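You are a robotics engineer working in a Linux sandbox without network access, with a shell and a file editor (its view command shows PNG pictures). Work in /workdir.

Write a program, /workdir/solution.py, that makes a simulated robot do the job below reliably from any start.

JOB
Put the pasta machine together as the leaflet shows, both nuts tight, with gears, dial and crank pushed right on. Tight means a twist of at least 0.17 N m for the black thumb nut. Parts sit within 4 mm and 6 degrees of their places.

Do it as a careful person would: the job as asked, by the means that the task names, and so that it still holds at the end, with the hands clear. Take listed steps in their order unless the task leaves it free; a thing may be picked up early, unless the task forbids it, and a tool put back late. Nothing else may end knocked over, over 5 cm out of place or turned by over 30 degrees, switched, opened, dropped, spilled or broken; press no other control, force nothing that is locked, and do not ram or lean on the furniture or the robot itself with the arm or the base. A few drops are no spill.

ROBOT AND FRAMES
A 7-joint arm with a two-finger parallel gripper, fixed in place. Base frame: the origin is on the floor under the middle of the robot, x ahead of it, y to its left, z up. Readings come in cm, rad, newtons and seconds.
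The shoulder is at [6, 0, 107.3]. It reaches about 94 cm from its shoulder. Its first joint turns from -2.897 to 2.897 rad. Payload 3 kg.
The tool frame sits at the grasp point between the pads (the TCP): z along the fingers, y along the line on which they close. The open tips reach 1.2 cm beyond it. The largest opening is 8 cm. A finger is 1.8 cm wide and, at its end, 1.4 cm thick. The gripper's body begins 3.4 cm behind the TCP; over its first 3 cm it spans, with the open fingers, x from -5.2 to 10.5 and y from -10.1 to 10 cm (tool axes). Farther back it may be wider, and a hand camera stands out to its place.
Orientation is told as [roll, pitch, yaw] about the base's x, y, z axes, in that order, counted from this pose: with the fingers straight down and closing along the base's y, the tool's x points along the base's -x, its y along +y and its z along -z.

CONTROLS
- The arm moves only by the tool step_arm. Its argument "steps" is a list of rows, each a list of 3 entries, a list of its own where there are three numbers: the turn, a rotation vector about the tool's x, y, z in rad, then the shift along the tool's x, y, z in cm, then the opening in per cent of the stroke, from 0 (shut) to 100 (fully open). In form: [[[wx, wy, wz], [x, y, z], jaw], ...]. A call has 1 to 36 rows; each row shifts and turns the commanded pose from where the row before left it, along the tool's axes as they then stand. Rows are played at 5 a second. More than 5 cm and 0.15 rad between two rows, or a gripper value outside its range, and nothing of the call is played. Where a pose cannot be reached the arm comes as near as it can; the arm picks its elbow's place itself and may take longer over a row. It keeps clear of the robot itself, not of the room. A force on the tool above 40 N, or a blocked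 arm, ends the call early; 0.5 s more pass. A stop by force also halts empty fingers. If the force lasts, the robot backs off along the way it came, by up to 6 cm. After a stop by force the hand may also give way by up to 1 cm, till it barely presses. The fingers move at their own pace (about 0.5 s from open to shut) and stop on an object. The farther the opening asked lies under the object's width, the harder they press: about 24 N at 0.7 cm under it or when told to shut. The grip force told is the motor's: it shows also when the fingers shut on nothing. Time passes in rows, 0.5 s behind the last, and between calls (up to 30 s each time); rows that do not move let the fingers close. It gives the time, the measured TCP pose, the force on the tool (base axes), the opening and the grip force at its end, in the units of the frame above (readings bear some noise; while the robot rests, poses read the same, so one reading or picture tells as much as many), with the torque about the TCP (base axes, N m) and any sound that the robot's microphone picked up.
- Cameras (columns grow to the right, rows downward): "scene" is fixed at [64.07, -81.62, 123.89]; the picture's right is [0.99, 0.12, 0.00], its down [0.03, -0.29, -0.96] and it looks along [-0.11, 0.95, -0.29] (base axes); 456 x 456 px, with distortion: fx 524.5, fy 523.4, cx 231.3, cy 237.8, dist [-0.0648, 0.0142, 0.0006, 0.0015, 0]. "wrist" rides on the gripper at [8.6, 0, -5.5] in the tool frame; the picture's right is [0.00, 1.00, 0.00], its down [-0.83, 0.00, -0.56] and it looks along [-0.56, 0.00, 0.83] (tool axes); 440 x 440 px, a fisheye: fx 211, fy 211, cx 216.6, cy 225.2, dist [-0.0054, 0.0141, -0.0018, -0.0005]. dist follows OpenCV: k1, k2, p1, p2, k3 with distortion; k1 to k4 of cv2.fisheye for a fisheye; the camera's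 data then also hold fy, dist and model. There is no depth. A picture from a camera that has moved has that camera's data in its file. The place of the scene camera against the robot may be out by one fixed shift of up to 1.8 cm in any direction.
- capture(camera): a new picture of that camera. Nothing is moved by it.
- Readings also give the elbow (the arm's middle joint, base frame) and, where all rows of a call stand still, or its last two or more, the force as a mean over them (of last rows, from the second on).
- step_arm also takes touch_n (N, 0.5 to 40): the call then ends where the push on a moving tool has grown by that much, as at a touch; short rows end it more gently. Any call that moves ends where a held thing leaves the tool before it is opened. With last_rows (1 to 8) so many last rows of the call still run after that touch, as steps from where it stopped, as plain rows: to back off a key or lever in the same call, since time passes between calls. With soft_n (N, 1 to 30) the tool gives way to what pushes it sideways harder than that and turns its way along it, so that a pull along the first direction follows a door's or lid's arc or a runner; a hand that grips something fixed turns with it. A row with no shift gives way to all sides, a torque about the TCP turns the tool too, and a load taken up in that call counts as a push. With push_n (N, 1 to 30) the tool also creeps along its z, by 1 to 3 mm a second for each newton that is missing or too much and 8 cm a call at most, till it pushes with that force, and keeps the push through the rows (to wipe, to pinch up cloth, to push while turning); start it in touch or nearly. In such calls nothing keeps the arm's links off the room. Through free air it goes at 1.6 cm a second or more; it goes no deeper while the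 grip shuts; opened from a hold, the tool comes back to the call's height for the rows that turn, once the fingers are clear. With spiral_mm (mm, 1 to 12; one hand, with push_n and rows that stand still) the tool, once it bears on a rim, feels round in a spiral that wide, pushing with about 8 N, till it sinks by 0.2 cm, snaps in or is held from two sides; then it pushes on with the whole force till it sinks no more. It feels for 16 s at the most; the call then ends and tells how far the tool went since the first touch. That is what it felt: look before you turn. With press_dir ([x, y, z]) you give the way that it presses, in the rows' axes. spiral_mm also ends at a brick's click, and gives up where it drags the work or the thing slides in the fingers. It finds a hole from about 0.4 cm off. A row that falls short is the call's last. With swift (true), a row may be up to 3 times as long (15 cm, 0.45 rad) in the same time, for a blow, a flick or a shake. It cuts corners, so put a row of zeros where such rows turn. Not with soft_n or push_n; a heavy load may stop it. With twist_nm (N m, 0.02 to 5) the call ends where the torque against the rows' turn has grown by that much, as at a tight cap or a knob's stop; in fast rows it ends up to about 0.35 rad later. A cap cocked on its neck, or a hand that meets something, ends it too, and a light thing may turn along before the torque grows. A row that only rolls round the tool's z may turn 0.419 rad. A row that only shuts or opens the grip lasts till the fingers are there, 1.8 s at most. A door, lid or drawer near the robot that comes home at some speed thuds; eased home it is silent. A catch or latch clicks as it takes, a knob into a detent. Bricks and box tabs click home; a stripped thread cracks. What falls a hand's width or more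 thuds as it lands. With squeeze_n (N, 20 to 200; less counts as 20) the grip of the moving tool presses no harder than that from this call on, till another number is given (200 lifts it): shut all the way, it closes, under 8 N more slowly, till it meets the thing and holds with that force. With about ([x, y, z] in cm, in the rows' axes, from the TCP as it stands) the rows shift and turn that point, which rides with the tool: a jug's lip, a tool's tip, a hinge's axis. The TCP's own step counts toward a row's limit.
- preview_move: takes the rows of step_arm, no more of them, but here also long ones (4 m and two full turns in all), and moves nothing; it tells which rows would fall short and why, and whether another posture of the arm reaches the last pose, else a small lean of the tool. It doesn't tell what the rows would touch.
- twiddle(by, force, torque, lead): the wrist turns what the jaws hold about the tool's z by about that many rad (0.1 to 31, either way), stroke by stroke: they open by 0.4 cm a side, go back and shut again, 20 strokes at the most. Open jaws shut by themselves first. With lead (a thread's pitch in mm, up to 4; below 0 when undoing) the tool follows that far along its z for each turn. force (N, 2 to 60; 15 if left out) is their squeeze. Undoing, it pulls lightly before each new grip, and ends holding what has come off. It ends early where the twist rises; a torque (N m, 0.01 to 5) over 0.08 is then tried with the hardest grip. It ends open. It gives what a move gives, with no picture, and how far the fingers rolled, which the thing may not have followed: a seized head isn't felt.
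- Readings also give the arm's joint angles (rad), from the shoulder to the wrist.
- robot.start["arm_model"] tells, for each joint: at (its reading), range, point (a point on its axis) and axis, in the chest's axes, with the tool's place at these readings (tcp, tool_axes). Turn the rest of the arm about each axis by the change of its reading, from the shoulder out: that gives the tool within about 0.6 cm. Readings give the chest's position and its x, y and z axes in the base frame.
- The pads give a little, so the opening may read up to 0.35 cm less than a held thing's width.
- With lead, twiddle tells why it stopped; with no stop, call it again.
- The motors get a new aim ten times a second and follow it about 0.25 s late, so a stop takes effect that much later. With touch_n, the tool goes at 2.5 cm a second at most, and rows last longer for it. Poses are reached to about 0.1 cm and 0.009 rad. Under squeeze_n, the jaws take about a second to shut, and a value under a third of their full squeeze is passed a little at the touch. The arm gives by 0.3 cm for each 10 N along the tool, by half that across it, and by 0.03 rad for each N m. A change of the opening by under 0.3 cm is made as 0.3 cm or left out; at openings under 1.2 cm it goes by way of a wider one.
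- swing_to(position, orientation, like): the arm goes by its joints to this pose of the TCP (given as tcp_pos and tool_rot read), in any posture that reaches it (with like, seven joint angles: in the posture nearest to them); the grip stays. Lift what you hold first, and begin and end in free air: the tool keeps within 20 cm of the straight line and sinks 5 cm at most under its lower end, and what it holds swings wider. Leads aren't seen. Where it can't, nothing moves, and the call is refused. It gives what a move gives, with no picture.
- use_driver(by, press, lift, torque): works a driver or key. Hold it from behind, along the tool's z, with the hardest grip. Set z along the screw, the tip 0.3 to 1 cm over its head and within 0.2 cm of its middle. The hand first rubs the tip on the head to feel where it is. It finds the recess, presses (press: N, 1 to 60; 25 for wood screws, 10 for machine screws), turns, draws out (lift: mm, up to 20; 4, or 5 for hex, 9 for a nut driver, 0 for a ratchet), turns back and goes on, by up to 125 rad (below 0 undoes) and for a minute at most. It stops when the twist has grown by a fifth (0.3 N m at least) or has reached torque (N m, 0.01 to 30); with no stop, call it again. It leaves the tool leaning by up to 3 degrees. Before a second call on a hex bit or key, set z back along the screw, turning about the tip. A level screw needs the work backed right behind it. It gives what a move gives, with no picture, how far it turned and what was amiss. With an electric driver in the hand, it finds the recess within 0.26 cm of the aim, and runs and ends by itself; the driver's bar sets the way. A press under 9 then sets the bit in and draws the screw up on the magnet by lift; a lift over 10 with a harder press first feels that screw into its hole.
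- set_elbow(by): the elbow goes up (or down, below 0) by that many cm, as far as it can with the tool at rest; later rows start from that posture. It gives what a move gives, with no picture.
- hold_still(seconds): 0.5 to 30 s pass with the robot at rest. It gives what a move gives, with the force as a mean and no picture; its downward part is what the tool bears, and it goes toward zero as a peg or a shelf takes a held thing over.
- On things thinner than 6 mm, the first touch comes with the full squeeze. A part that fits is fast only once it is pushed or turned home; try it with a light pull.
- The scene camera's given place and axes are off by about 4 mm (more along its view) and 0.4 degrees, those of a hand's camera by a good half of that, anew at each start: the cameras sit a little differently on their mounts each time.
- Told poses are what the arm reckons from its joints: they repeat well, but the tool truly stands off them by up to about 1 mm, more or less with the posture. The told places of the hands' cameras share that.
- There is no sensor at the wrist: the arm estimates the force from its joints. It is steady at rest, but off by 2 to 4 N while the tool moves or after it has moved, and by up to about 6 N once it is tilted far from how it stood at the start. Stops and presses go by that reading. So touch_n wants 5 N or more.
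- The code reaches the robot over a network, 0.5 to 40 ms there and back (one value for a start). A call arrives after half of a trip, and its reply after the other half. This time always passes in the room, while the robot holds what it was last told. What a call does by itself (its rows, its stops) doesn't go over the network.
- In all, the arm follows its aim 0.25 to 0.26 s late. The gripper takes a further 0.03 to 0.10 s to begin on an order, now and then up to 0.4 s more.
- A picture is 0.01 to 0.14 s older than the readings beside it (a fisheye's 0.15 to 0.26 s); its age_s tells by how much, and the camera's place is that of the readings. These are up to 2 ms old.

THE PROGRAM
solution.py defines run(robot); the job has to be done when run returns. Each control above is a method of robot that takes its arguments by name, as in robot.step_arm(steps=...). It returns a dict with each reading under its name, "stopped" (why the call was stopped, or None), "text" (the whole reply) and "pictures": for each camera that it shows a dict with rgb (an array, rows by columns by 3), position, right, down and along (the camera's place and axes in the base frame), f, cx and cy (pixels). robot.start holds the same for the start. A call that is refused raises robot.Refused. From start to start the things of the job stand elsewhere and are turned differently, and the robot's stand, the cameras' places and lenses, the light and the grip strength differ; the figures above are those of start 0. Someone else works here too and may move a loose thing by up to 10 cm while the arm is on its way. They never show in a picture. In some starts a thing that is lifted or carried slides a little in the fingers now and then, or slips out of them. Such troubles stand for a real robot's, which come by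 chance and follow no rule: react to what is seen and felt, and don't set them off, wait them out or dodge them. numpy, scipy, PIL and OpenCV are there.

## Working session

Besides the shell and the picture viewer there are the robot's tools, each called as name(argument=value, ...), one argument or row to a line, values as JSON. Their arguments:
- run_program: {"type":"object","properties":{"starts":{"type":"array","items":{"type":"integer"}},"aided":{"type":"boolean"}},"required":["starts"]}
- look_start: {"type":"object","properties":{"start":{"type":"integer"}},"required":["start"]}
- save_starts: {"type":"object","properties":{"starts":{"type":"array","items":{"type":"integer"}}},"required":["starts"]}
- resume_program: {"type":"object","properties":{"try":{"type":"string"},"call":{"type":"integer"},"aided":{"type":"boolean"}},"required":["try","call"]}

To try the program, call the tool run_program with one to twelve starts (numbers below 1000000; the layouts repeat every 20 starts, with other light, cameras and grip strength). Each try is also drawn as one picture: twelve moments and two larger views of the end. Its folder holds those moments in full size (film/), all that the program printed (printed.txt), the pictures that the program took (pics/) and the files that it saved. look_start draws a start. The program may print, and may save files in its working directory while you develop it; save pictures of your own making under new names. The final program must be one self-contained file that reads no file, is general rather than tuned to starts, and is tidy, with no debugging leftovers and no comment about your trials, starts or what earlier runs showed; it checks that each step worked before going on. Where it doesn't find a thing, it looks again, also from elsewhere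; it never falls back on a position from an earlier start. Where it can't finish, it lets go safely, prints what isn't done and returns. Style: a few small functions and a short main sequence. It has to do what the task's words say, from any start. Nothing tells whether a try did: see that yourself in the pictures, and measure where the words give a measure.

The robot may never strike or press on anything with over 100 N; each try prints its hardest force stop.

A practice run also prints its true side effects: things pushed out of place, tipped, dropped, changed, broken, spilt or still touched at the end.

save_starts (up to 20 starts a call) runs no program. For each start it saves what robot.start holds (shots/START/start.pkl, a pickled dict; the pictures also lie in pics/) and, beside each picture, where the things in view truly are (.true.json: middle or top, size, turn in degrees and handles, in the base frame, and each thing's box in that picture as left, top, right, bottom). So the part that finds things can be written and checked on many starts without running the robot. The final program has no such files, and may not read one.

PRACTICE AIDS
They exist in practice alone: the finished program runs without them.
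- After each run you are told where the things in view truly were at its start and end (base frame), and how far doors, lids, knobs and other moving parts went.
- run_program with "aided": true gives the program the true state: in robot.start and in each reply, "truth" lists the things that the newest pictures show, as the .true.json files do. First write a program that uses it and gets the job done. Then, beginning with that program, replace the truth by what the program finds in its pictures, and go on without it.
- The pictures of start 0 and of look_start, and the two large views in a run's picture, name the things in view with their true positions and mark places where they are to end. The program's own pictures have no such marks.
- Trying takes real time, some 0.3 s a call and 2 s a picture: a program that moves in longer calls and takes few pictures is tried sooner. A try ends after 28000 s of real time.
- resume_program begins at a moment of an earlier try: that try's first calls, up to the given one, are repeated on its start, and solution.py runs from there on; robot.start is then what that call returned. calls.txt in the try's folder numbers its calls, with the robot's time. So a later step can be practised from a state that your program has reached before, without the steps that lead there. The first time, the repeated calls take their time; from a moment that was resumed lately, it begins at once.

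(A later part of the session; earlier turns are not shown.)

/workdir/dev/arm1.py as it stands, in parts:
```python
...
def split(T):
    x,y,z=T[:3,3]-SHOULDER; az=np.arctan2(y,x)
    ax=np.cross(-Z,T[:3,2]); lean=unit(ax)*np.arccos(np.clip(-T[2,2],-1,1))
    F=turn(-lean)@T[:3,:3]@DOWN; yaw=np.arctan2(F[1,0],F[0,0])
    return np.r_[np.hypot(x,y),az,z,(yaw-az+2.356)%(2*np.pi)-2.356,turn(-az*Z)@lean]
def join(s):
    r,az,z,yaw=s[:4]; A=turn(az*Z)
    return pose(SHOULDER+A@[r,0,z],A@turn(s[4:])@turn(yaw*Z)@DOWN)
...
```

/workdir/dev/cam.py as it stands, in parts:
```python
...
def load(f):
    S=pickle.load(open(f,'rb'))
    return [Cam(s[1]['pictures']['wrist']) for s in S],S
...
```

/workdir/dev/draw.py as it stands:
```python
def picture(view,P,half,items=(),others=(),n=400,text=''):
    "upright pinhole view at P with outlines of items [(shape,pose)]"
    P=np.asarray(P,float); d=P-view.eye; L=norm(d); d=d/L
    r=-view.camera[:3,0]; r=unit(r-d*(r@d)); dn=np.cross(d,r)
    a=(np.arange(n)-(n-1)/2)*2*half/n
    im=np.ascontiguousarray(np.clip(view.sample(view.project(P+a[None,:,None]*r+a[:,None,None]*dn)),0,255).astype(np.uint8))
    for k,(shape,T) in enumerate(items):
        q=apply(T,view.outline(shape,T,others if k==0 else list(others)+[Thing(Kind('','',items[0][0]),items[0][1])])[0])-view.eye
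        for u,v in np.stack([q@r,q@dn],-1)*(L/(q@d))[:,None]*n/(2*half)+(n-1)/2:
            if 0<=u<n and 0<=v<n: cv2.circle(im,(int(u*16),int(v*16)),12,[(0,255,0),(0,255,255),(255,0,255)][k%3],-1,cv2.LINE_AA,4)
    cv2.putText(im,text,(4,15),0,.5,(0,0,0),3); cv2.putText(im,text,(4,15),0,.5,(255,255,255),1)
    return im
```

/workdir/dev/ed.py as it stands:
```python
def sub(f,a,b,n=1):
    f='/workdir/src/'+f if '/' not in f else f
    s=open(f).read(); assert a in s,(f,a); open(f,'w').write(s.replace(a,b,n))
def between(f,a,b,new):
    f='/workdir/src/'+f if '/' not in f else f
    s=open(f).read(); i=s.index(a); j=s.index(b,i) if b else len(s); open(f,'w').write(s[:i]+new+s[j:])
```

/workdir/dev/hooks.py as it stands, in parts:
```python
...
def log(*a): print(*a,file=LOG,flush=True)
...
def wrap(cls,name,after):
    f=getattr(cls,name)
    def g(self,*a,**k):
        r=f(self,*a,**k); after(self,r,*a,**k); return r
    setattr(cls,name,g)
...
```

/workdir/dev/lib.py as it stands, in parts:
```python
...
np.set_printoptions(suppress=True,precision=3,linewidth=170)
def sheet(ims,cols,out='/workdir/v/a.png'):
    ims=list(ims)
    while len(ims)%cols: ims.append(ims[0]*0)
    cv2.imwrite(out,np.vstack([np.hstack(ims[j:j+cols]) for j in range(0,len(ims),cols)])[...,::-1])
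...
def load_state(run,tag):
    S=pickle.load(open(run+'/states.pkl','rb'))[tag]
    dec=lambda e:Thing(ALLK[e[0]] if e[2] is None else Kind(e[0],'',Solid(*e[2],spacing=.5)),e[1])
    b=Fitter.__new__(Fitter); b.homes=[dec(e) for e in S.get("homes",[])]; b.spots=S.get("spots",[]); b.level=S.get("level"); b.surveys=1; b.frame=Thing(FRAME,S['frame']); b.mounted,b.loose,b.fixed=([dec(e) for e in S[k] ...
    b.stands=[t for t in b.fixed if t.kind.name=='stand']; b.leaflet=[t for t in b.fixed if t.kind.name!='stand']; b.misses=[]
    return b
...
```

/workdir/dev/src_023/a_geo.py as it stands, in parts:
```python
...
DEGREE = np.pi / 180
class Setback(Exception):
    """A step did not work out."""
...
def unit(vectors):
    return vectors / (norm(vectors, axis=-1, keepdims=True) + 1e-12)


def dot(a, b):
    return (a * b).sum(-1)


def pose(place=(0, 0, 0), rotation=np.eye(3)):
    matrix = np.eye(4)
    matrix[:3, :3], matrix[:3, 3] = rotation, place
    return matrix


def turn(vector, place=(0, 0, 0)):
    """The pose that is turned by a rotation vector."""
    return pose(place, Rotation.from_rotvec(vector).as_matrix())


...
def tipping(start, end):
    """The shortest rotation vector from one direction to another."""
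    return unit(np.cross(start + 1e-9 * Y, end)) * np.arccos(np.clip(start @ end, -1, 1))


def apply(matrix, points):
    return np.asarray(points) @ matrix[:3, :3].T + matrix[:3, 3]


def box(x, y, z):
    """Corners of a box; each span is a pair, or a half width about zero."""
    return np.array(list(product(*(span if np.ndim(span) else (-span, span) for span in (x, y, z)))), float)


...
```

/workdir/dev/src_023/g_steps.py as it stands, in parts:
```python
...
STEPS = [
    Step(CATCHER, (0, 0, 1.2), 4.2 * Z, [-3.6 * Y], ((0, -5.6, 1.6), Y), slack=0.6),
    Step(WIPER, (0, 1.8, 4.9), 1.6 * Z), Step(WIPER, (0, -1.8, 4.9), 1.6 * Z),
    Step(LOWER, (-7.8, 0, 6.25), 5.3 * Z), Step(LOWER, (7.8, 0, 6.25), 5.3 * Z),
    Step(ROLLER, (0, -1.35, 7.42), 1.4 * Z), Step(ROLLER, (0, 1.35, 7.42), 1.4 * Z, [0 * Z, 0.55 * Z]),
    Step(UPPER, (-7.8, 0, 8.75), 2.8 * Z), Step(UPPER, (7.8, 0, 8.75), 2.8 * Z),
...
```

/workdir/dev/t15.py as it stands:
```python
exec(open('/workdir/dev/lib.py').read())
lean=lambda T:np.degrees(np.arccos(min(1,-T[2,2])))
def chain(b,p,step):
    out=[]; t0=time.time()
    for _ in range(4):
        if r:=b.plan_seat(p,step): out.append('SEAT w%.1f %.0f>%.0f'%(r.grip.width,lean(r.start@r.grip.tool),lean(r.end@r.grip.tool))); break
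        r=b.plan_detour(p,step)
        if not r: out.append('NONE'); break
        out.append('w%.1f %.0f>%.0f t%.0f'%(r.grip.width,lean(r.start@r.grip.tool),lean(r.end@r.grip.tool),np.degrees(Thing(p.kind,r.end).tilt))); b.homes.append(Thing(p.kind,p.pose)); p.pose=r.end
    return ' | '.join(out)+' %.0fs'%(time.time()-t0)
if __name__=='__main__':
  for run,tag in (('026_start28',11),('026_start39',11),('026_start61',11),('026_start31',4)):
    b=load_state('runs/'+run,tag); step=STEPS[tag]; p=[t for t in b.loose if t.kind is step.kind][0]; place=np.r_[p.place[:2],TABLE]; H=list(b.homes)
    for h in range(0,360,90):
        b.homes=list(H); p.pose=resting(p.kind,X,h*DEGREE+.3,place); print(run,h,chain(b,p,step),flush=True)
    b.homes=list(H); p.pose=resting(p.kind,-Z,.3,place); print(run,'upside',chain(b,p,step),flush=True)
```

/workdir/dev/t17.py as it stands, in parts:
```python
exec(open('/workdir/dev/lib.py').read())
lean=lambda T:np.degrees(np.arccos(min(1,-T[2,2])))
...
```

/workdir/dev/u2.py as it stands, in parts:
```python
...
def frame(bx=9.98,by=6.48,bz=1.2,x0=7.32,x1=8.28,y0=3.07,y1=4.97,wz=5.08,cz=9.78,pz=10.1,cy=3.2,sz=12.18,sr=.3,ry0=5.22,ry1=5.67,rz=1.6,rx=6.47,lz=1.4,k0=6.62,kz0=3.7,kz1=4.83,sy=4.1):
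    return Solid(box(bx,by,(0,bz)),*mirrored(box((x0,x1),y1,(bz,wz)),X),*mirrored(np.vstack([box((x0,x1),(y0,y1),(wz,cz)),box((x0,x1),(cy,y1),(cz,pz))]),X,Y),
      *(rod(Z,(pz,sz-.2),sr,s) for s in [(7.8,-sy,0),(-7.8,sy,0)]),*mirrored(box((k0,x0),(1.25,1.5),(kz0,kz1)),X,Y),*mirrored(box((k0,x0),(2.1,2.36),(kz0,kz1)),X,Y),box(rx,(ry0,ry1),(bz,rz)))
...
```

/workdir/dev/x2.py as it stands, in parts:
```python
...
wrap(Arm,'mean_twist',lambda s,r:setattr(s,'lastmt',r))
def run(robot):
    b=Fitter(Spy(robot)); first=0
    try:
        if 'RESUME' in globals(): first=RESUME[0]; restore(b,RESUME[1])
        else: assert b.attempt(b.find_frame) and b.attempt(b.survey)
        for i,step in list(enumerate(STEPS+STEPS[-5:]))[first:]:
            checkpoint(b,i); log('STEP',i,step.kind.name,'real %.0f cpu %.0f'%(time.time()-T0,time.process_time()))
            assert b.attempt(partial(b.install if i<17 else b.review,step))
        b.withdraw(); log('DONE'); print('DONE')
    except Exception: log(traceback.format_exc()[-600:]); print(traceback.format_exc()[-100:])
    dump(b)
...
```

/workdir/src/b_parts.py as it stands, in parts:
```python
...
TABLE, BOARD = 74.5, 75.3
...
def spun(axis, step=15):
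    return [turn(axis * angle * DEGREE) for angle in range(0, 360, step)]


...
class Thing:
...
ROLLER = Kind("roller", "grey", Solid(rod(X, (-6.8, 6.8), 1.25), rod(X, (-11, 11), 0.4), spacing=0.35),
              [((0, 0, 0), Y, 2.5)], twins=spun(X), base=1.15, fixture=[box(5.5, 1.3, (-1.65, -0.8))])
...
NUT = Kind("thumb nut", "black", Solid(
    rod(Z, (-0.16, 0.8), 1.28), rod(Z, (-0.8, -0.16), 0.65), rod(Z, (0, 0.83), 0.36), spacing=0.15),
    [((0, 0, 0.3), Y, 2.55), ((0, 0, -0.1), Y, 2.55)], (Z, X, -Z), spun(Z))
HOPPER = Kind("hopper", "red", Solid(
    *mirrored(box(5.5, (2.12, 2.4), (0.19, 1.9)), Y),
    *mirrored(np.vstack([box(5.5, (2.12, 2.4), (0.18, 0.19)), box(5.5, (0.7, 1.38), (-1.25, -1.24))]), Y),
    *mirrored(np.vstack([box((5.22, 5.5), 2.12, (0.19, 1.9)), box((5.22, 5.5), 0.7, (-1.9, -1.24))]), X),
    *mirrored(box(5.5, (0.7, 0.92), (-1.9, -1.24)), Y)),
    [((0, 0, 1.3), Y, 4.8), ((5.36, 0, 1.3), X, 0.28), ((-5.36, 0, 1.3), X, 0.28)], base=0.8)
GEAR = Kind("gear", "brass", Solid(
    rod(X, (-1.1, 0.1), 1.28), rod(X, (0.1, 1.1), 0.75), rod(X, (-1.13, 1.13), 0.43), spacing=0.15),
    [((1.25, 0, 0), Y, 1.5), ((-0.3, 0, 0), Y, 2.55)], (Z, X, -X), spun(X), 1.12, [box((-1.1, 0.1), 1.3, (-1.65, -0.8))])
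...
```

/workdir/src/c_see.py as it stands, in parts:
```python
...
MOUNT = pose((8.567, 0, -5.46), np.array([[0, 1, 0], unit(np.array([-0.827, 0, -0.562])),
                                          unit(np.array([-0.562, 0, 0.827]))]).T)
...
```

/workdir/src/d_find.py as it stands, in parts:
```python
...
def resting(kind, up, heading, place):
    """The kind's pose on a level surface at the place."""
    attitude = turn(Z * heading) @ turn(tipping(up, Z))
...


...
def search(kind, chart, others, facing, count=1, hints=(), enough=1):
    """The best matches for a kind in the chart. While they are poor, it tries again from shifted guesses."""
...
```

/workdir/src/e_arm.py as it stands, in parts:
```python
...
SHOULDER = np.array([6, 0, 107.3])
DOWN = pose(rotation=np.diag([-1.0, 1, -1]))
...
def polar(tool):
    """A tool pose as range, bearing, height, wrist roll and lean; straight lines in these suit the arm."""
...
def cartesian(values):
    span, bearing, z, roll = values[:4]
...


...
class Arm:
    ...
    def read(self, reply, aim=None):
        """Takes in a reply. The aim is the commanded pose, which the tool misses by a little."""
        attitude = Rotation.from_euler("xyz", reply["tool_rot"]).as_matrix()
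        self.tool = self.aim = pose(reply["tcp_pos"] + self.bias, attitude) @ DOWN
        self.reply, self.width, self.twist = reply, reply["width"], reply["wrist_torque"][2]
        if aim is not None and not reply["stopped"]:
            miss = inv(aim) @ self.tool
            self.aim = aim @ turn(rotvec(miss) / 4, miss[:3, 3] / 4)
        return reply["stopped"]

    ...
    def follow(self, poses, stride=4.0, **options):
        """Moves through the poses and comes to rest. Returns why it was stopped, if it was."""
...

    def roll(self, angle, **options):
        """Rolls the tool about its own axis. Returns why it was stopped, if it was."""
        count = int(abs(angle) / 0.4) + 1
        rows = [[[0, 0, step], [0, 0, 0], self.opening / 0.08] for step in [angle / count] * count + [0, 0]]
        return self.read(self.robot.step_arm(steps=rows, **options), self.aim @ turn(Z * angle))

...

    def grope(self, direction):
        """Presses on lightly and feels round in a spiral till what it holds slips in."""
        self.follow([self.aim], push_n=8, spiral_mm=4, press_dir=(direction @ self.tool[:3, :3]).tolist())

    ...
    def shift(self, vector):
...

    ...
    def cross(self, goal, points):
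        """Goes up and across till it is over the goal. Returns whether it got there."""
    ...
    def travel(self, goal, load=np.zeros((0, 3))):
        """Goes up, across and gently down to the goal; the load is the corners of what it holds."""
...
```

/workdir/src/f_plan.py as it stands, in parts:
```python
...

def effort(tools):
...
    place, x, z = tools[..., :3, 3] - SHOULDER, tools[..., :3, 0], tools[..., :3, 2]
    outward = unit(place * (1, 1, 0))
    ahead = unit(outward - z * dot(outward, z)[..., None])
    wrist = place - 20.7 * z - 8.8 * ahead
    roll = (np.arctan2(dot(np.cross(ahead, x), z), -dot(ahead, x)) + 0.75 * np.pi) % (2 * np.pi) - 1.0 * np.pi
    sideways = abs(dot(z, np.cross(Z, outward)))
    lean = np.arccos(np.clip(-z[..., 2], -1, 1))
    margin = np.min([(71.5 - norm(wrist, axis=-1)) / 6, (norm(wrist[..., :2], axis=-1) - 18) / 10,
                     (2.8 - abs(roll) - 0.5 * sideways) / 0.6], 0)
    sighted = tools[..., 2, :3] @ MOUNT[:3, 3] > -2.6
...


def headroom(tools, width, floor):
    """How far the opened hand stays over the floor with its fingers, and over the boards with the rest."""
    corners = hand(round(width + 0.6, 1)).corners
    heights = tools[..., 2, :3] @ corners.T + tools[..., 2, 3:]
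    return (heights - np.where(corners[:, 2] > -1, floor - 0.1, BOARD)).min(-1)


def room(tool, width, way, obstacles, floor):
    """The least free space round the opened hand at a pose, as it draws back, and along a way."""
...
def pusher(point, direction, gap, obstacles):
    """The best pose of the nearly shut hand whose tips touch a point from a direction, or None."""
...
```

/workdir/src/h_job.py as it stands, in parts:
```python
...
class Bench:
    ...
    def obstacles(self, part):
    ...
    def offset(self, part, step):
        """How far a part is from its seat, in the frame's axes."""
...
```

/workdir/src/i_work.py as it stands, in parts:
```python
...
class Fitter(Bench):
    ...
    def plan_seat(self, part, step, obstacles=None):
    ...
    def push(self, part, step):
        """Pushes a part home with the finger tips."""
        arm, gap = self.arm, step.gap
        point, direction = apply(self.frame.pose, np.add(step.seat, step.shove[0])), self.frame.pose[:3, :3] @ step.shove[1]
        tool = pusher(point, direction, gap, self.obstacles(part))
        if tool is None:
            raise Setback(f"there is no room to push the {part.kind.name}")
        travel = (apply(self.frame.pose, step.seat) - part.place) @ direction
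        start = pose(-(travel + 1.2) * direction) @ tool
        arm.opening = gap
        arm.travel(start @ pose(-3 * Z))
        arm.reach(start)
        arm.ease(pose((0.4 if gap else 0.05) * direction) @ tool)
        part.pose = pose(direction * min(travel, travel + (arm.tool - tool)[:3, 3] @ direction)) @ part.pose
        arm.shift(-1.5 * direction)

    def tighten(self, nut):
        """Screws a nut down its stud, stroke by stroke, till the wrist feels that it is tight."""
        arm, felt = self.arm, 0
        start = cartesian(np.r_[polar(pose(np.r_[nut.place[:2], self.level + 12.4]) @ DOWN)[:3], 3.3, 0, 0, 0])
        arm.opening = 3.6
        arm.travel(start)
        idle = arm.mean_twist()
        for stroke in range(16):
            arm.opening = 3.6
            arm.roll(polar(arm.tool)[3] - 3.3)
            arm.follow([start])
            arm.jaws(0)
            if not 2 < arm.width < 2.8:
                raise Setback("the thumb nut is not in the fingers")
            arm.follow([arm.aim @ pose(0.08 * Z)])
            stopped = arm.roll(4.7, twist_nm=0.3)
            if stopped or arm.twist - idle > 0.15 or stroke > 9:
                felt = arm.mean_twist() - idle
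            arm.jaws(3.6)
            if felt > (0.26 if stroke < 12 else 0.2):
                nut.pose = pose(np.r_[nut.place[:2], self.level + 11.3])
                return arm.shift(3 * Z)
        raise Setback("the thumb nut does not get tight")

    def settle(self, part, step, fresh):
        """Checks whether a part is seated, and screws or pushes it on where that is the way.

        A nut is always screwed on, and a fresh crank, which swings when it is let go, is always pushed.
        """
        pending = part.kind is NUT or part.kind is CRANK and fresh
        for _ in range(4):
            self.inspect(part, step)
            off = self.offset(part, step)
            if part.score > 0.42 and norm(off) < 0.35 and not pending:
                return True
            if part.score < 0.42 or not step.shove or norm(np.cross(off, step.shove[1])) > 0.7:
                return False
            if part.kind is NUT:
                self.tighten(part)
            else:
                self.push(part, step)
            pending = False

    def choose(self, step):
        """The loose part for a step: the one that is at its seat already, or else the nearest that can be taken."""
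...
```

```bash
cd /workdir; cat > dev/t18.py <<'P'
exec(open('/workdir/dev/lib.py').read())
import re
M=pickle.load(open(sorted(glob.glob('/workdir/shots/*/start.pkl'))[0],'rb'))['arm_model']
def fk(q):
    T=pose((0,0,107.3))
    for a,p,d in zip(M['axis'],M['point'],np.array(q)-M['at']): T=T@pose(p)@turn(np.array(a)*d)@pose(-np.array(p))
    return T@pose(M['tcp'],np.array(M['tool_axes']).T)
def bend(tools):
    place, z = tools[..., :3, 3] - SHOULDER, tools[..., :3, 2]
    outward = unit(place * (1, 1, 0))
    ahead = unit(outward - z * dot(outward, z)[..., None])
    wrist = place - 20.7 * z - 8.8 * ahead
    return wrist
if __name__=='__main__':
    P=np.array(M['point']); print(norm(P[3]-P[1]),norm(P[5]-P[3]),np.degrees(np.arccos(unit(P[5]-P[3])@M['axis'][4])))
    rows=[]
    for f in sorted(glob.glob('/workdir/runs/02[4-8]*/log.txt')):
        for l in open(f):
            m=re.search(r' q \[([^]]*)\]',l)
            if m:
                q=np.array(m.group(1).split(),float); T=fk(q); w=bend(T); r=norm(w); z=T[:3,2]
                o=unit(w*(1,1,0)); dip=np.arctan2(-w[2],norm(w[:2]))+np.arccos(np.clip((r*r+39.3**2-32.66**2)/(2*r*39.3),-1,1))-0.212
                d=-np.sin(dip)*o-np.cos(dip)*Z
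                rows.append((z@d,z@np.cross(Z,o),*q,'short' in l,norm(T[:2,3]-SHOULDER[:2]),T[2,3]))
    R=np.array(rows); print(len(R))
    import matplotlib; matplotlib.use('Agg'); import matplotlib.pyplot as plt
    fig,a=plt.subplots(1,2,figsize=(13,6))
    for ax,c,n in ((a[0],6,'q5'),(a[1],4,'q3')):
        s=ax.scatter(R[:,0],abs(R[:,1]),c=abs(R[:,c]),s=10,cmap='jet'); plt.colorbar(s); k=R[:,9]>0; ax.scatter(R[k,0],abs(R[k,1]),marker='x',c='k'); ax.set_title(n); ax.grid()
    plt.tight_layout(); plt.savefig('/workdir/v/a.png',dpi=80)
P
python3 dev/t18.py
```

```text
32.65784132486408 39.27658844655426 12.118662777075576
3299Traceback (most recent call last):
  File "/workdir/dev/t18.py", line 26, in <module>
    import matplotlib; matplotlib.use('Agg'); import matplotlib.pyplot as plt
    ^^^^^^^^^^^^^^^^^
ModuleNotFoundError: No module named 'matplotlib'
```

```bash
cd /workdir; python3 - <<'P'
s=open('dev/t18.py').read(); s=s[:s.index('    import matplotlib')]
s+='''    for c,n in ((6,'max|q5|'),(4,'max|q3|'),(7,'min q6'),(9,'short')):
        print(n); print('side\\\\along',np.arange(-.9,.5,.15).round(2))
        for s0 in np.arange(0,.9,.15):
            o=[]
            for a0 in np.arange(-.9,.5,.15):
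                k=(R[:,0]>=a0)&(R[:,0]<a0+.15)&(abs(R[:,1])>=s0)&(abs(R[:,1])<s0+.15)
                o.append('    .' if not k.any() else '%5.1f'%(R[k,c].min() if c==7 else abs(R[k,c]).max()) if c<9 else '%2d/%d'%(R[k,c].sum(),k.sum()))
            print('%.2f'%s0,'     ',*o)
'''
open('dev/t18.py','w').write(s)
P
python3 dev/t18.py
```

```text
32.65784132486408 39.27658844655426 12.118662777075576
3299
max|q5|
side\along [-0.9  -0.75 -0.6  -0.45 -0.3  -0.15  0.    0.15  0.3   0.45]
0.00           .   2.9     .   2.5   2.7   2.7   0.5   1.7   0.8   1.0
0.15           .     .     .     .     .     .     .     .   0.8   1.0
0.30           .     .     .     .     .     .     .   1.6   1.5   1.2
0.45           .     .     .     .     .     .     .     .     .     .
0.60           .     .     .     .   2.0   1.8   1.9   1.5   1.7   1.5
0.75           .     .     .     .     .     .     .   0.9   0.8     .
max|q3|
side\along [-0.9  -0.75 -0.6  -0.45 -0.3  -0.15  0.    0.15  0.3   0.45]
0.00           .   1.2     .   1.9   1.8   0.1   2.5   2.6   0.4   0.6
0.15           .     .     .     .     .     .     .     .   0.3   0.7
0.30           .     .     .     .     .     .     .   0.1   0.4   0.5
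0.45           .     .     .     .     .     .     .     .     .     .
0.60           .     .     .     .   0.8   0.8   1.4   0.2   1.0   0.8
0.75           .     .     .     .     .     .     .   1.0   1.6     .
min q6
side\along [-0.9  -0.75 -0.6  -0.45 -0.3  -0.15  0.    0.15  0.3   0.45]
0.00           .   0.8     .   0.4   0.2   0.1  -0.3  -0.3  -0.1   0.1
0.15           .     .     .     .     .     .     .     .   0.1   0.1
0.30           .     .     .     .     .     .     .   0.3   0.3   0.5
0.45           .     .     .     .     .     .     .     .     .     .
0.60           .     .     .     .   0.5   0.6  -0.1   0.6   1.4   0.5
0.75           .     .     .     .     .     .     .   0.3   0.5     .
short
side\along [-0.9  -0.75 -0.6  -0.45 -0.3  -0.15  0.    0.15  0.3   0.45]
0.00           .  2/8     .  0/1  0/4  0/2  0/1  0/9  0/11  0/204
0.15           .     .     .     .     .     .     .     .  0/2  0/7
0.30           .     .     .     .     .     .     .  0/2  0/5  0/1
0.45           .     .     .     .     .     .     .     .     .     .
0.60           .     .     .     .  0/2  0/1  2/5  0/1  0/2  0/3
0.75           .     .     .     .     .     .     .  0/1  0/4     .
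```

```bash
cd /workdir; python3 - <<'P'
exec(open('/workdir/dev/ed.py').read())
between('e_arm.py','    def roll(self, angle, **options):','    def grope(self, direction):','''    def screw(self, angle, torque):
        """Turns a nut between the fingers. Returns whether it came to bear the torque."""
        stopped = self.read(self.robot.twiddle(by=angle, force=30, torque=torque, lead=1))
        self.opening = self.width
        return "twist" in (stopped or "")

''')
sub('e_arm.py','self.reply, self.width, self.twist = reply, reply["width"], reply["wrist_torque"][2]','self.reply, self.width = reply, reply["width"]')
between('i_work.py','    def tighten(self, nut):','    def settle(self, part, step, fresh):','''    def tighten(self, nut):
        """Screws a nut down its stud till it is felt to be tight, and gives it a last, firmer twist."""
        arm = self.arm
        start = cartesian(np.r_[polar(pose(np.r_[nut.place[:2], self.level + 12.4]))[:3], 0.8, 0, 0, 0])
        arm.opening = 3.6
        arm.travel(start)
        for _ in range(8):
            if arm.screw(12.5, 0.2):
                arm.screw(2, 0.3)
                nut.pose = pose(np.r_[nut.place[:2], self.level + 11.3])
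                return arm.shift(3 * Z)
            if arm.width < 2.5:
                break
            arm.follow([cartesian(np.r_[polar(start)[:3], polar(arm.tool)[3], 0, 0, 0])])
        raise Setback("the thumb nut does not get tight")

''')
sub('i_work.py','polar(pose(np.r_[nut.place[:2], self.level + 12.4]))[:3]','polar(pose(np.r_[nut.place[:2], self.level + 12.4]) @ DOWN)[:3]')
between('f_plan.py','def effort(tools):','def headroom(','''def effort(tools):
    """How awkward tool poses are for the arm; endless where it can't take them or the camera would hang too low."""
    place, x, z = tools[..., :3, 3] - SHOULDER, tools[..., :3, 0], tools[..., :3, 2]
    outward = unit(place * (1, 1, 0))
    ahead = unit(outward - z * dot(outward, z)[..., None])
    wrist = place - 20.7 * z - 8.8 * ahead
    stretch, span = norm(wrist, axis=-1), norm(wrist[..., :2], axis=-1)
    dip = np.arctan2(-wrist[..., 2], span) + np.arccos(np.clip((stretch + 478 / stretch) / 78.6, -1, 1)) - 0.21
    bend = -np.sin(dip) * dot(z, outward) - np.cos(dip) * z[..., 2]
    roll = (np.arctan2(dot(np.cross(ahead, x), z), -dot(ahead, x)) + 0.75 * np.pi) % (2 * np.pi) - np.pi
    sideways, lean = abs(dot(z, np.cross(Z, outward))), np.arccos(np.clip(-z[..., 2], -1, 1))
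    margin = np.min([(71.5 - stretch) / 6, (span - 18) / 10, (bend + 0.05 + 0.4 * sideways) / 0.3,
                     (2.8 - abs(roll) - 0.5 * sideways) / 0.6], 0)
    sighted = tools[..., 2, :3] @ MOUNT[:3, 3] > -2.6
    return np.where((margin > 0) & (lean < 1.15) & sighted, lean ** 2 + 0.6 * np.maximum(0, 1 - margin) ** 2, np.inf)


''')
s=open('dev/x2.py').read(); s=s[s.index('def run(robot):'):]
open('dev/x2.py','w').write('''wrap(Arm,'screw',lambda s,r,a,t:log(' TWIST %s%s'%(t,'+' if r else '-'),s.width,[x for x in s.reply['text'].split('\\n') if x.split(':')[0] in ('fingers rolled','stopped')]))
'''+s)
P
cat > dev/t16.py <<'P'
exec(open('/workdir/dev/t15.py').read().split("if __name__")[0])
for run,tag in (('026_start28',11),('026_start39',11),('026_start61',11),('026_start31',4)):
    b=load_state('runs/'+run,tag); step=STEPS[tag]; p=[t for t in b.loose if t.kind is step.kind][0]; place=np.r_[p.place[:2],TABLE]; H=list(b.homes)
    for h in range(0,360,90):
        b.homes=list(H); p.pose=resting(p.kind,X,h*DEGREE+.3,place); print(run,h,chain(b,p,step),flush=True)
P
timeout 400 python3 dev/t16.py 2>&1 | tail -16; ls dev; for r in runs/026*; do python3 -c "
import pickle,sys; S=pickle.load(open('$r/states.pkl','rb')); print('$r',sorted(S)[-1])"; done
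```

```text
026_start28 0 w2.5 0>0 t90 | SEAT w2.5 45>45 4s
026_start28 90 SEAT w2.5 45>45 1s
026_start28 180 SEAT w2.5 45>45 1s
026_start28 270 SEAT w2.5 45>45 1s
026_start39 0 w2.5 0>0 t90 | SEAT w2.5 45>45 2s
026_start39 90 SEAT w2.5 45>45 1s
026_start39 180 SEAT w2.5 45>45 1s
026_start39 270 w2.5 0>0 t90 | SEAT w2.5 45>45 4s
026_start61 0 SEAT w2.5 45>45 1s
026_start61 90 SEAT w2.5 45>45 1s
026_start61 180 w2.5 0>0 t90 | SEAT w2.5 45>45 5s
026_start61 270 w2.5 0>0 t90 | SEAT w2.5 45>45 3s
026_start31 0 w7.2 45>30 t15 | SEAT w1.1 15>0 1s
026_start31 90 w7.2 0>0 t90 | w7.2 45>30 t15 | SEAT w1.1 15>0 7s
026_start31 180 w7.2 0>0 t90 | w7.2 45>30 t15 | SEAT w1.1 15>0 3s
026_start31 270 w7.2 45>30 t15 | SEAT w1.1 15>0 1s
D14.pkl
_state.py
arm1.py
base0.py
build.sh
cal9.pkl
cam.py
draw.py
ed.py
f1.pkl
f1.py
f2.pkl
f2.py
f3.py
f4.py
fit0.py
geo.py
hooks.py
lib.py
mont.py
o1.txt
o2.txt
ov.py
resume.sh
s1.py
src_023
sum.sh
sv.py
sv_009_start16.pkl
sv_009_start2.pkl
sv_009_start8.pkl
sv_020_start22.pkl
sv_023_start25.pkl
sv_023_start30.pkl
sv_023_start41.pkl
sv_023_start56.pkl
t1.py
t10.py
t11.py
t12.py
t13.py
t14.py
t15.py
t16.py
t17.py
t18.py
t2.py
t3.py
t4.py
t5.py
t6.py
t7.py
t8.py
t9.py
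u1.py
u2.py
u3.py
x1.py
x2.py
x3.py
x4.py
x5.py
x6.py
runs/026_start26 0
runs/026_start28 11
runs/026_start31 4
runs/026_start39 11
runs/026_start45 14
runs/026_start61 11
```

```bash
cd /workdir; cat > dev/t19.py <<'P'
exec(open('/workdir/dev/t15.py').read().split("if __name__")[0])
import warnings; warnings.simplefilter('ignore')
for run in sys.argv[1:]:
    b=load_state(run,0); b.tours=1; out=[]
    for i,step in enumerate(STEPS):
        parts=[t for t in b.loose if t.kind is step.kind]
        if not parts: out.append('%d:missing'%i); continue
        p=b.choose(step); c=chain(b,p,step)
        if '|' in c or 'SEAT' not in c: out.append('%d:%s'%(i,c))
        r=b.plan_seat(p,step); b.homes.append(Thing(p.kind,p.pose))
        p.pose=r.end if r else b.frame.pose@pose(step.seat)
        d=norm(b.offset(p,step))
        if step.shove and p.kind is not NUT:
            t=pusher(apply(b.frame.pose,np.add(step.seat,step.shove[0])),b.frame.pose[:3,:3]@step.shove[1],step.gap,b.obstacles(p))
            out.append('%d:[%.1f %s]'%(i,d,'NOPUSH' if t is None else 'p%.0f'%lean(t)))
        p.pose[:3,3]=apply(b.frame.pose,step.seat); b.loose.remove(p); b.mounted.append(p)
    print(run[5:],*out,flush=True)
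P
(timeout 550 python3 dev/t19.py runs/026_start{28,31,39} runs/023_start{25,30} > dev/o1.txt 2>&1 &  timeout 550 python3 dev/t19.py runs/026_start{26,45,61} runs/023_start{41,56} runs/018_start2{2,4} > dev/o2.txt 2>&1; wait); cat dev/o1.txt dev/o2.txt | cut -c1-420
```

```text
026_start28 0:[3.6 p15] 13:[0.0 p15] 14:[0.0 NOPUSH] 15:[0.0 p15] 16:[0.0 p15]
026_start31 0:[3.6 p23] 4:w7.2 1>0 t90 | w7.2 45>30 t15 | SEAT w1.1 15>0 6s 13:[0.0 p15] 14:[1.6 p30] 15:[0.0 p15] 16:[0.0 p15]
026_start39 0:[3.6 p15] 13:[0.0 p15] 14:[1.6 p30] 15:[0.0 p15] 16:[0.0 p15]
023_start25 0:[3.6 p15] 13:[0.0 p15] 14:[1.6 NOPUSH] 15:[0.0 p15] 16:[0.0 p15]
023_start30 0:[3.6 p15] 4:w7.2 2>0 t90 | w7.2 45>30 t15 | w7.2 0>15 t0 | SEAT w1.1 0>0 71s 11:w2.5 4>0 t90 | SEAT w2.5 45>45 10s 13:[0.0 p15] 14:[1.6 NOPUSH] 15:[0.0 p15] 16:[0.0 p15]
026_start26 0:[3.6 p15] 6:NONE 0s 13:[0.0 p15] 14:[0.0 NOPUSH] 15:[0.0 p15] 16:[0.0 p15]
026_start45 0:[3.6 p15] 13:[0.0 p15] 14:[1.6 NOPUSH] 15:[0.0 p15] 16:[0.0 p15]
026_start61 0:[3.6 p23] 11:w2.5 2>0 t90 | SEAT w2.5 45>45 5s 13:[0.0 p15] 14:[1.6 NOPUSH] 15:[0.0 p15] 16:[0.0 p15]
023_start41 0:[3.6 p23] 13:[0.0 p15] 14:[1.6 NOPUSH] 15:[0.0 p15] 16:[0.0 p15]
023_start56 0:[3.6 p15] 8:NONE 0s 13:[0.5 p15] 14:[1.5 p30] 15:[0.0 p15] 16:[0.0 p15]
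018_start22 0:[3.6 p15] 13:[0.0 p15] 14:[0.0 p30] 15:[0.0 p15] 16:[0.0 p15]
018_start24 0:[3.6 p15] 13:[0.0 p15] 14:[0.0 p30] 15:[0.0 p15] 16:[0.0 p15]
```

```bash
cd /workdir; cat > dev/t20.py <<'P'
exec(open('/workdir/dev/t15.py').read().split("if __name__")[0])
b=load_state('runs/026_start45',14); step=STEPS[14]; p=b.loose[[t.kind for t in b.loose].index(GEAR)]
print([(t.kind.name[:4],(inv(b.frame.pose)@t.pose)[:3,3].round(1)) for t in b.mounted if t.kind in (GEAR,HOPPER,ROLLER)])
for t in b.mounted:
    if t.kind is GEAR: t.pose=b.frame.pose@pose(STEPS[13].seat)
point,direction,gap,obstacles=apply(b.frame.pose,np.add(step.seat,step.shove[0])),b.frame.pose[:3,:3]@step.shove[1],step.gap,b.obstacles(p)
tips = box(0.9, gap / 2 + 1.4, [1.2])
slant, side = tipping(-Z, direction), unit(np.cross(direction, Z + 0.01 * X))
level = turn(Z * np.arctan2(side[1], side[0]))
for share, sway, roll in product((0.17, 0.33, 0.5, 0.67), (0, -0.3, 0.3), spun(Z, 90)):
        tool = turn(slant * share) @ turn(np.cross(side, Z) * sway) @ level @ roll @ DOWN
        corners = apply(tool, tips)
        leading = corners[corners @ direction > (corners @ direction).max() - 0.01].mean(0)
        tool=pose(point - leading + 0.4 * (tool[:3, 2] - direction * (tool[:3, 2] @ direction))) @ tool
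        L=inv(b.frame.pose)@tool
        print(share,sway,L[:3,0].round(1),L[:3,3].round(1),'e%.2f'%effort(tool),'%.2f %s'%min((room(tool,gap-.6,-2*direction,[o],TABLE),o.kind.name) for o in obstacles))
P
python3 dev/t20.py | awk 'NR<2 || $0 !~ /einf/' | cut -c1-200
```

```text
Traceback (most recent call last):
  File "/workdir/dev/t20.py", line 2, in <module>
    b=load_state('runs/026_start45',14); step=STEPS[14]; p=b.loose[[t.kind for t in b.loose].index(GEAR)]
                                                                   ~~~~~~~~~~~~~~~~~~~~~~~~~~~~~~~^^^^^^
ValueError: Kind(name='gear', colour='brass', shape=<__main__.Solid object at 0x7ffaa660a950>, pinches=[((1.25, 0, 0), array([0., 1., 0.]), 1.5), ((-0.3, 0, 0), array([0., 1., 0.]), 2.55)], ups=(array([0., 0., 1.]), array([1., 0., 0.]), array([-1., -0., -0.])), twins=[array([[1., 0., 0., 0.],
       [0., 1., 0., 0.],
       [0., 0., 1., 0.],
       [0., 0., 0., 1.]]), array([[ 1.   ,  0.   ,  0.   ,  0.   ],
       [ 0.   ,  0.966, -0.259,  0.   ],
       [ 0.   ,  0.259,  0.966,  0.   ],
       [ 0.   ,  0.   ,  0.   ,  1.   ]]), array([[ 1.   ,  0.   ,  0.   ,  0.   ],
       [ 0.   ,  0.866, -0.5  ,  0.   ],
       [ 0.   ,  0.5  ,  0.866,  0.   ],
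       [ 0.   ,  0.   ,  0.   ,  1.   ]]), array([[ 1.   ,  0.   ,  0.   ,  0.   ],
       [ 0.   ,  0.707, -0.707,  0.   ],
       [ 0.   ,  0.707,  0.707,  0.   ],
       [ 0.   ,  0.   ,  0.   ,  1.   ]]), array([[ 1.   ,  0.   ,  0.   ,  0.   ],
       [ 0.   ,  0.5  , -0.866,  0.   ],
       [ 0.   ,  0.866,  0.5  ,  0.   ],
       [ 0.   ,  0.   ,  0.   ,  1.   ]]), array([[ 1.   ,  0.   ,  0.   ,  0.   ],
       [ 0.   ,  0.259, -0.966,  0.   ],
       [ 0.   ,  0.966,  0.259,  0.   ],
       [ 0.   ,  0.   ,  0.   ,  1.   ]]), array([[ 1.,  0.,  0.,  0.],
       [ 0.,  0., -1.,  0.],
       [ 0.,  1.,  0.,  0.],
       [ 0.,  0.,  0.,  1.]]), array([[ 1.   ,  0.   ,  0.   ,  0.   ],
       [ 0.   , -0.259, -0.966,  0.   ],
       [ 0.   ,  0.966, -0.259,  0.   ],
       [ 0.   ,  0.   ,  0.   ,  1.   ]]), array([[ 1.   ,  0.   ,  0.   ,  0.   ],
       [ 0.   , -0.5  , -0.866,  0.   ],
       [ 0.   ,  0.866, -0.5  ,  0.   ],
       [ 0.   ,  0.   ,  0.   ,  1.   ]]), array([[ 1.   ,  0.   ,  0.   ,  0.   ],
       [ 0.   , -0.707, -0.707,  0.   ],
       [ 0.   ,  0.707, -0.707,  0.   ],
       [ 0.   ,  0.   ,  0.   ,  1.   ]]), array([[ 1.   ,  0.   ,  0.   ,  0.   ],
       [ 0.   , -0.866, -0.5  ,  0.   ],
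       [ 0.   ,  0.5  , -0.866,  0.   ],
       [ 0.   ,  0.   ,  0.   ,  1.   ]]), array([[ 1.   ,  0.   ,  0.   ,  0.   ],
       [ 0.   , -0.966, -0.259,  0.   ],
       [ 0.   ,  0.259, -0.966,  0.   ],
       [ 0.   ,  0.   ,  0.   ,  1.   ]]), array([[ 1.,  0.,  0.,  0.],
       [ 0., -1., -0.,  0.],
       [ 0.,  0., -1.,  0.],
       [ 0.,  0.,  0.,  1.]]), array([[ 1.   ,  0.   ,  0.   ,  0.   ],
       [ 0.   , -0.966,  0.259,  0.   ],
       [ 0.   , -0.259, -0.966,  0.   ],
       [ 0.   ,  0.   ,  0.   ,  1.   ]]), array([[ 1.   ,  0.   ,  0.   ,  0.   ],
       [ 0.   , -0.866,  0.5  ,  0.   ],
       [ 0.   , -0.5  , -0.866,  0.   ],
       [ 0.   ,  0.   ,  0.   ,  1.   ]]), array([[ 1.   ,  0.   ,  0.   ,  0.   ],
       [ 0.   , -0.707,  0.707,  0.   ],
       [ 0.   , -0.707, -0.707,  0.   ],
       [ 0.   ,  0.   ,  0.   ,  1.   ]]), array([[ 1.   ,  0.   ,  0.   ,  0.   ],
       [ 0.   , -0.5  ,  0.866,  0.   ],
       [ 0.   , -0.866, -0.5  ,  0.   ],
       [ 0.   ,  0.   ,  0.   ,  1.   ]]), array([[ 1.   ,  0.   ,  0.   ,  0.   ],
       [ 0.   , -0.259,  0.966,  0.   ],
       [ 0.   , -0.966, -0.259,  0.   ],
       [ 0.   ,  0.   ,  0.   ,  1.   ]]), array([[ 1.,  0.,  0.,  0.],
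       [ 0., -0.,  1.,  0.],
       [ 0., -1., -0.,  0.],
       [ 0.,  0.,  0.,  1.]]), array([[ 1.   ,  0.   ,  0.   ,  0.   ],
       [ 0.   ,  0.259,  0.966,  0.   ],
       [ 0.   , -0.966,  0.259,  0.   ],
       [ 0.   ,  0.   ,  0.   ,  1.   ]]), array([[ 1.   ,  0.   ,  0.   ,  0.   ],
       [ 0.   ,  0.5  ,  0.866,  0.   ],
       [ 0.   , -0.866,  0.5  ,  0.   ],
       [ 0.   ,  0.   ,  0.   ,  1.   ]]), array([[ 1.   ,  0.   ,  0.   ,  0.   ],
       [ 0.   ,  0.707,  0.707,  0.   ],
       [ 0.   , -0.707,  0.707,  0.   ],
       [ 0.   ,  0.   ,  0.   ,  1.   ]]), array([[ 1.   ,  0.   ,  0.   ,  0.   ],
       [ 0.   ,  0.866,  0.5  ,  0.   ],
       [ 0.   , -0.5  ,  0.866,  0.   ],
       [ 0.   ,  0.   ,  0.   ,  1.   ]]), array([[ 1.   ,  0.   ,  0.   ,  0.   ],
       [ 0.   ,  0.966,  0.259,  0.   ],
       [ 0.   , -0.259,  0.966,  0.   ],
       [ 0.   ,  0.   ,  0.   ,  1.   ]])], base=1.12, fixture=[array([[-1.1 , -1.3 , -1.65],
       [-1.1 , -1.3 , -0.8 ],
       [-1.1 ,  1.3 , -1.65],
       [-1.1 ,  1.3 , -0.8 ],
       [ 0.1 , -1.3 , -1.65],
       [ 0.1 , -1.3 , -0.8 ],
       [ 0.1 ,  1.3 , -1.65],
       [ 0.1 ,  1.3 , -0.8 ]])]) is not in list
```

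```bash
cd /workdir; python3 - <<'P'
s=open('dev/t20.py').read().split('\n')
s[1:5]=["b=load_state('runs/026_start45',0); step=STEPS[14]; p=None; b.loose=[]; b.mounted=[Thing(s.kind,b.frame.pose@pose(s.seat)) for s in STEPS[:14]]"]
open('dev/t20.py','w').write('\n'.join(s))
P
python3 dev/t20.py 2>&1 | awk '$0 !~ /einf/' | cut -c1-200 | head -50
```

```text
0.17 0 [-0. -1.  0.] [12.9 -1.3  7.7] e0.07 -0.37 hopper
0.17 0 [ 1.  -0.  -0.3] [11.8 -1.3  8. ] e0.07 0.05 gear
0.17 0 [ 0.  1. -0.] [12.9 -1.3  7.7] e0.24 -0.37 hopper
0.17 0 [-1.   0.   0.3] [11.8 -1.3  8. ] e0.20 0.05 gear
0.17 -0.3 [ 0.1 -1.   0.3] [13.  -2.   7.9] e0.16 -0.64 hopper
0.17 -0.3 [ 1.  -0.  -0.3] [12.  -3.   8.5] e0.16 -0.25 roller
0.17 -0.3 [-0.1  1.  -0.3] [13.  -2.   7.9] e0.32 -0.64 hopper
0.17 -0.3 [-1.   0.   0.3] [12.  -3.   8.5] e0.27 -0.25 roller
0.17 0.3 [-0.1 -1.  -0.3] [13.  -0.7  7.9] e0.16 -0.48 hopper
0.17 0.3 [ 1.  -0.  -0.3] [12.   0.3  8.5] e0.16 -0.25 roller
0.17 0.3 [0.1 1.  0.3] [13.  -0.7  7.9] e0.33 -0.48 hopper
0.17 0.3 [-1.   0.   0.3] [12.   0.3  8.5] e0.28 -0.25 roller
0.33 0 [-0. -1.  0.] [13.  -1.4  7.1] e0.27 -0.23 roller
0.33 0 [ 0.9 -0.  -0.5] [12.  -1.3  7.7] e0.27 0.08 gear
0.33 0 [ 0.  1. -0.] [13.  -1.4  7.1] e0.58 -0.23 roller
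0.33 0 [-0.9  0.   0.5] [12.  -1.3  7.7] e0.52 0.08 gear
0.33 -0.3 [ 0.1 -1.   0.3] [13.1 -2.   7.3] e0.35 -0.21 roller
0.33 -0.3 [ 0.9 -0.  -0.5] [12.3 -3.   8.2] e0.35 -0.21 roller
0.33 -0.3 [-0.1  1.  -0.3] [13.1 -2.   7.3] e0.65 -0.23 roller
0.33 -0.3 [-0.9  0.   0.5] [12.3 -3.   8.2] e0.58 -0.24 roller
0.33 0.3 [-0.1 -1.  -0.3] [13.1 -0.7  7.3] e0.35 -0.23 roller
0.33 0.3 [ 0.9 -0.  -0.5] [12.3  0.3  8.1] e0.35 -0.21 roller
0.33 0.3 [0.1 1.  0.3] [13.1 -0.7  7.3] e0.66 -0.21 roller
0.33 0.3 [-0.9  0.   0.5] [12.3  0.3  8.1] e0.59 -0.24 roller
0.5 0 [-0. -1.  0.] [12.9 -1.4  6.6] e0.62 -0.23 roller
0.5 0 [ 0.7 -0.  -0.7] [12.1 -1.4  7.3] e0.62 0.06 gear
0.5 0 [ 0.  1. -0.] [12.9 -1.4  6.6] e1.09 -0.23 roller
0.5 0 [-0.7  0.   0.7] [12.1 -1.4  7.3] e1.03 0.06 gear
0.5 -0.3 [ 0.2 -1.   0.2] [13.1 -2.   6.7] e0.69 -0.18 roller
0.5 -0.3 [ 0.7 -0.  -0.7] [12.5 -3.   7.7] e0.69 -0.20 roller
0.5 -0.3 [-0.2  1.  -0.2] [13.1 -2.   6.7] e1.13 -0.18 roller
0.5 -0.3 [-0.7  0.   0.7] [12.5 -3.   7.7] e1.05 -0.20 roller
0.5 0.3 [-0.2 -1.  -0.2] [13.1 -0.7  6.7] e0.69 -0.18 roller
0.5 0.3 [ 0.7 -0.  -0.7] [12.5  0.3  7.7] e0.69 -0.20 roller
0.5 0.3 [0.2 1.  0.2] [13.1 -0.7  6.7] e1.15 -0.18 roller
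0.5 0.3 [-0.7  0.   0.7] [12.5  0.3  7.7] e1.07 -0.20 roller
0.67 0 [-0. -1.  0.] [12.7 -1.4  6.1] e1.11 -1.82 cover
0.67 0 [-0.5  0.   0.9] [12.1 -1.4  7. ] e1.67 0.03 gear
0.67 -0.3 [ 0.3 -1.   0.1] [12.9 -2.   6.2] e1.16 -2.05 cover
0.67 -0.3 [-0.3  1.  -0.1] [12.9 -2.   6.2] e1.73 -2.05 cover
0.67 -0.3 [-0.5  0.   0.9] [12.6 -3.   7.3] e1.67 -0.20 roller
0.67 0.3 [-0.3 -1.  -0.1] [12.9 -0.7  6.2] e1.16 -2.05 cover
0.67 0.3 [0.3 1.  0.1] [12.9 -0.7  6.2] e1.75 -2.05 cover
0.67 0.3 [-0.5  0.   0.9] [12.6  0.3  7.3] e1.68 -0.20 roller
```

```bash
cd /workdir; python3 - <<'P'
exec(open('/workdir/dev/ed.py').read())
sub('i_work.py','tool = pusher(point, direction, gap, self.obstacles(part))','tool = pusher(point, direction, gap, [thing for thing in self.obstacles(part) if thing.kind is not part.kind])')
s=open('dev/t19.py').read().replace("step.gap,b.obstacles(p))","step.gap,[t for t in b.obstacles(p) if t.kind is not p.kind])")
s=s.replace("        r=b.plan_seat(p,step); b.homes","        if 'NONE' in c: print(p.pose,(inv(b.frame.pose)@p.pose)[:3,3]); why(p,[b.frame.pose@pose(step.seat)@t for t in p.kind.twins],b.frame.pose[:3,:3]@step.way,b.obstacles(p),b.frame.pose)\n        r=b.plan_seat(p,step); b.homes")
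open('dev/t19.py','w').write(s)
P
python3 dev/t19.py runs/026_start26 runs/023_start56 2>&1 | cut -c1-520 | head -30
```

```text
[[ 0.709  0.704  0.03  86.979]
 [-0.705  0.709  0.029 25.416]
 [-0.001 -0.042  0.999 76.929]
 [ 0.     0.     0.     1.   ]] [27.083 24.701  2.386]
    take g0 l[-1  2] c[1 0] einf 0.25 stand; g3 l[-1  2] c[-1  0] einf 0.25 stand; g24 l[-1  2] c[-1  0] einf 0.25 stand; g27 l[-1  2] c[1 0] einf 0.25 stand; g1 l[-1  2] c[1 0] einf 0.25 stand; g4 l[-1  2] c[-1  0] einf 0.25 stand; g25 l[-1  2] c[-1  0] einf 0.25 stand; g28 l[-1  2] c[1 0] einf 0.25 stand
    leave g0 l[0 0] c[1 0] e0.0 -0.87 rolle; g3 l[0 0] c[-1  0] e0.2 -0.87 rolle; g24 l[0 0] c[-1  0] e0.2 -0.87 rolle; g27 l[0 0] c[1 0] e0.0 -0.87 rolle; g1 l[0 0] c[1 0] e0.0 -0.94 rolle; g4 l[0 0] c[-1  0] e0.2 -0.94 rolle; g25 l[0 0] c[-1  0] e0.2 -0.94 rolle; g28 l[0 0] c[1 0] e0.0 -0.94 rolle
026_start26 0:[3.6 p15] 6:NONE 0s 13:[0.0 p15] 14:[0.0 p15] 15:[0.0 p15] 16:[0.0 p15]
[[-0.383  0.749  0.541 74.828]
 [-0.59  -0.649  0.481 43.748]
 [ 0.711 -0.135  0.69  76.255]
 [ 0.     0.     0.     1.   ]] [ 3.195 25.946  1.765]
    take g170 l[8 2] c[ 0 -1] einf -1.46 leafl; g173 l[8 2] c[0 1] einf -1.46 leafl; g206 l[8 2] c[0 1] einf -1.46 leafl; g209 l[8 2] c[ 0 -1] einf -1.46 leafl; g314 l[8 2] c[ 0 -1] einf -1.09 leafl; g317 l[8 2] c[0 1] einf -1.09 leafl; g458 l[8 2] c[ 0 -1] einf -1.53 leafl; g461 l[8 2] c[0 1] einf -1.53 leafl
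    leave g58 l[0 0] c[0 1] e0.3 0.12 rolle; g58 l[0 0] c[ 0 -1] e0.0 0.12 rolle; g61 l[0 0] c[ 0 -1] e0.0 0.12 rolle; g61 l[0 0] c[0 1] e0.3 0.12 rolle; g59 l[0 0] c[0 1] e0.3 0.37 rolle; g59 l[0 0] c[ 0 -1] e0.0 0.37 rolle; g62 l[0 0] c[ 0 -1] e0.0 0.37 rolle; g62 l[0 0] c[0 1] e0.3 0.37 rolle
023_start56 0:[3.6 p15] 8:NONE 0s 13:[0.5 p15] 14:[1.5 p15] 15:[0.0 p15] 16:[0.0 p15]
```

```bash
cd /workdir; python3 - <<'P'
import glob,json,numpy as np
for n in range(20):
    T={}
    for f in glob.glob('shots/%d/pics/*.true.json'%n):
        d=json.load(open(f)); d=d if isinstance(d,list) else d.get('things',d)
        for t in d: T[(t['name'],tuple(np.round(t['centre'])))]=t
    r=sorted((round(float(np.hypot(t['centre'][0]-6,t['centre'][1]))),t['name']) for t in T.values())
    print(n,len(r),r[:1],r[-3:])
P
```

```text
0 16 [(50, 'lower bearing')] [(78, 'pasta roller'), (78, 'roller wiper'), (81, 'upper bearing')]
1 16 [(37, 'brass gear')] [(61, 'roller wiper'), (65, 'lower bearing'), (65, 'roller wiper')]
2 16 [(45, 'lower bearing')] [(68, 'roller wiper'), (71, 'pasta roller'), (72, 'upper bearing')]
3 16 [(53, 'lower bearing')] [(76, 'pasta roller'), (77, 'roller wiper'), (82, 'pasta roller')]
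4 16 [(48, 'lower bearing')] [(71, 'roller wiper'), (73, 'pasta roller'), (73, 'upper bearing')]
5 16 [(46, 'lower bearing')] [(75, 'pasta roller'), (80, 'feed hopper'), (80, 'pasta roller')]
6 16 [(50, 'lower bearing')] [(80, 'pasta roller'), (81, 'feed hopper'), (85, 'pasta roller')]
7 16 [(55, 'lower bearing')] [(80, 'feed hopper'), (80, 'roller wiper'), (84, 'pasta roller')]
8 16 [(53, 'brass gear')] [(77, 'pasta roller'), (79, 'roller wiper'), (81, 'lower bearing')]
9 16 [(50, 'brass gear')] [(76, 'feed hopper'), (76, 'flour catcher'), (79, 'roller wiper')]
10 16 [(50, 'brass gear')] [(71, 'roller wiper'), (75, 'lower bearing'), (75, 'pasta roller')]
11 16 [(39, 'lower bearing')] [(69, 'roller wiper'), (70, 'upper bearing'), (73, 'pasta roller')]
12 16 [(45, 'brass gear')] [(70, 'roller wiper'), (71, 'flour catcher'), (75, 'roller wiper')]
13 16 [(52, 'upper bearing')] [(80, 'pasta roller'), (81, 'roller wiper'), (87, 'upper bearing')]
14 16 [(31, 'lower bearing')] [(62, 'feed hopper'), (63, 'pasta roller'), (68, 'pasta roller')]
15 16 [(44, 'brass gear')] [(73, 'roller wiper'), (77, 'roller wiper'), (81, 'upper bearing')]
16 16 [(49, 'thickness dial')] [(71, 'feed hopper'), (71, 'pasta roller'), (76, 'pasta roller')]
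17 16 [(46, 'brass gear')] [(71, 'pasta roller'), (73, 'roller wiper'), (77, 'roller wiper')]
18 16 [(49, 'lower bearing')] [(75, 'roller wiper'), (77, 'upper bearing'), (78, 'pasta roller')]
19 16 [(38, 'brass gear')] [(67, 'pasta crank'), (70, 'roller wiper'), (74, 'roller wiper')]
```

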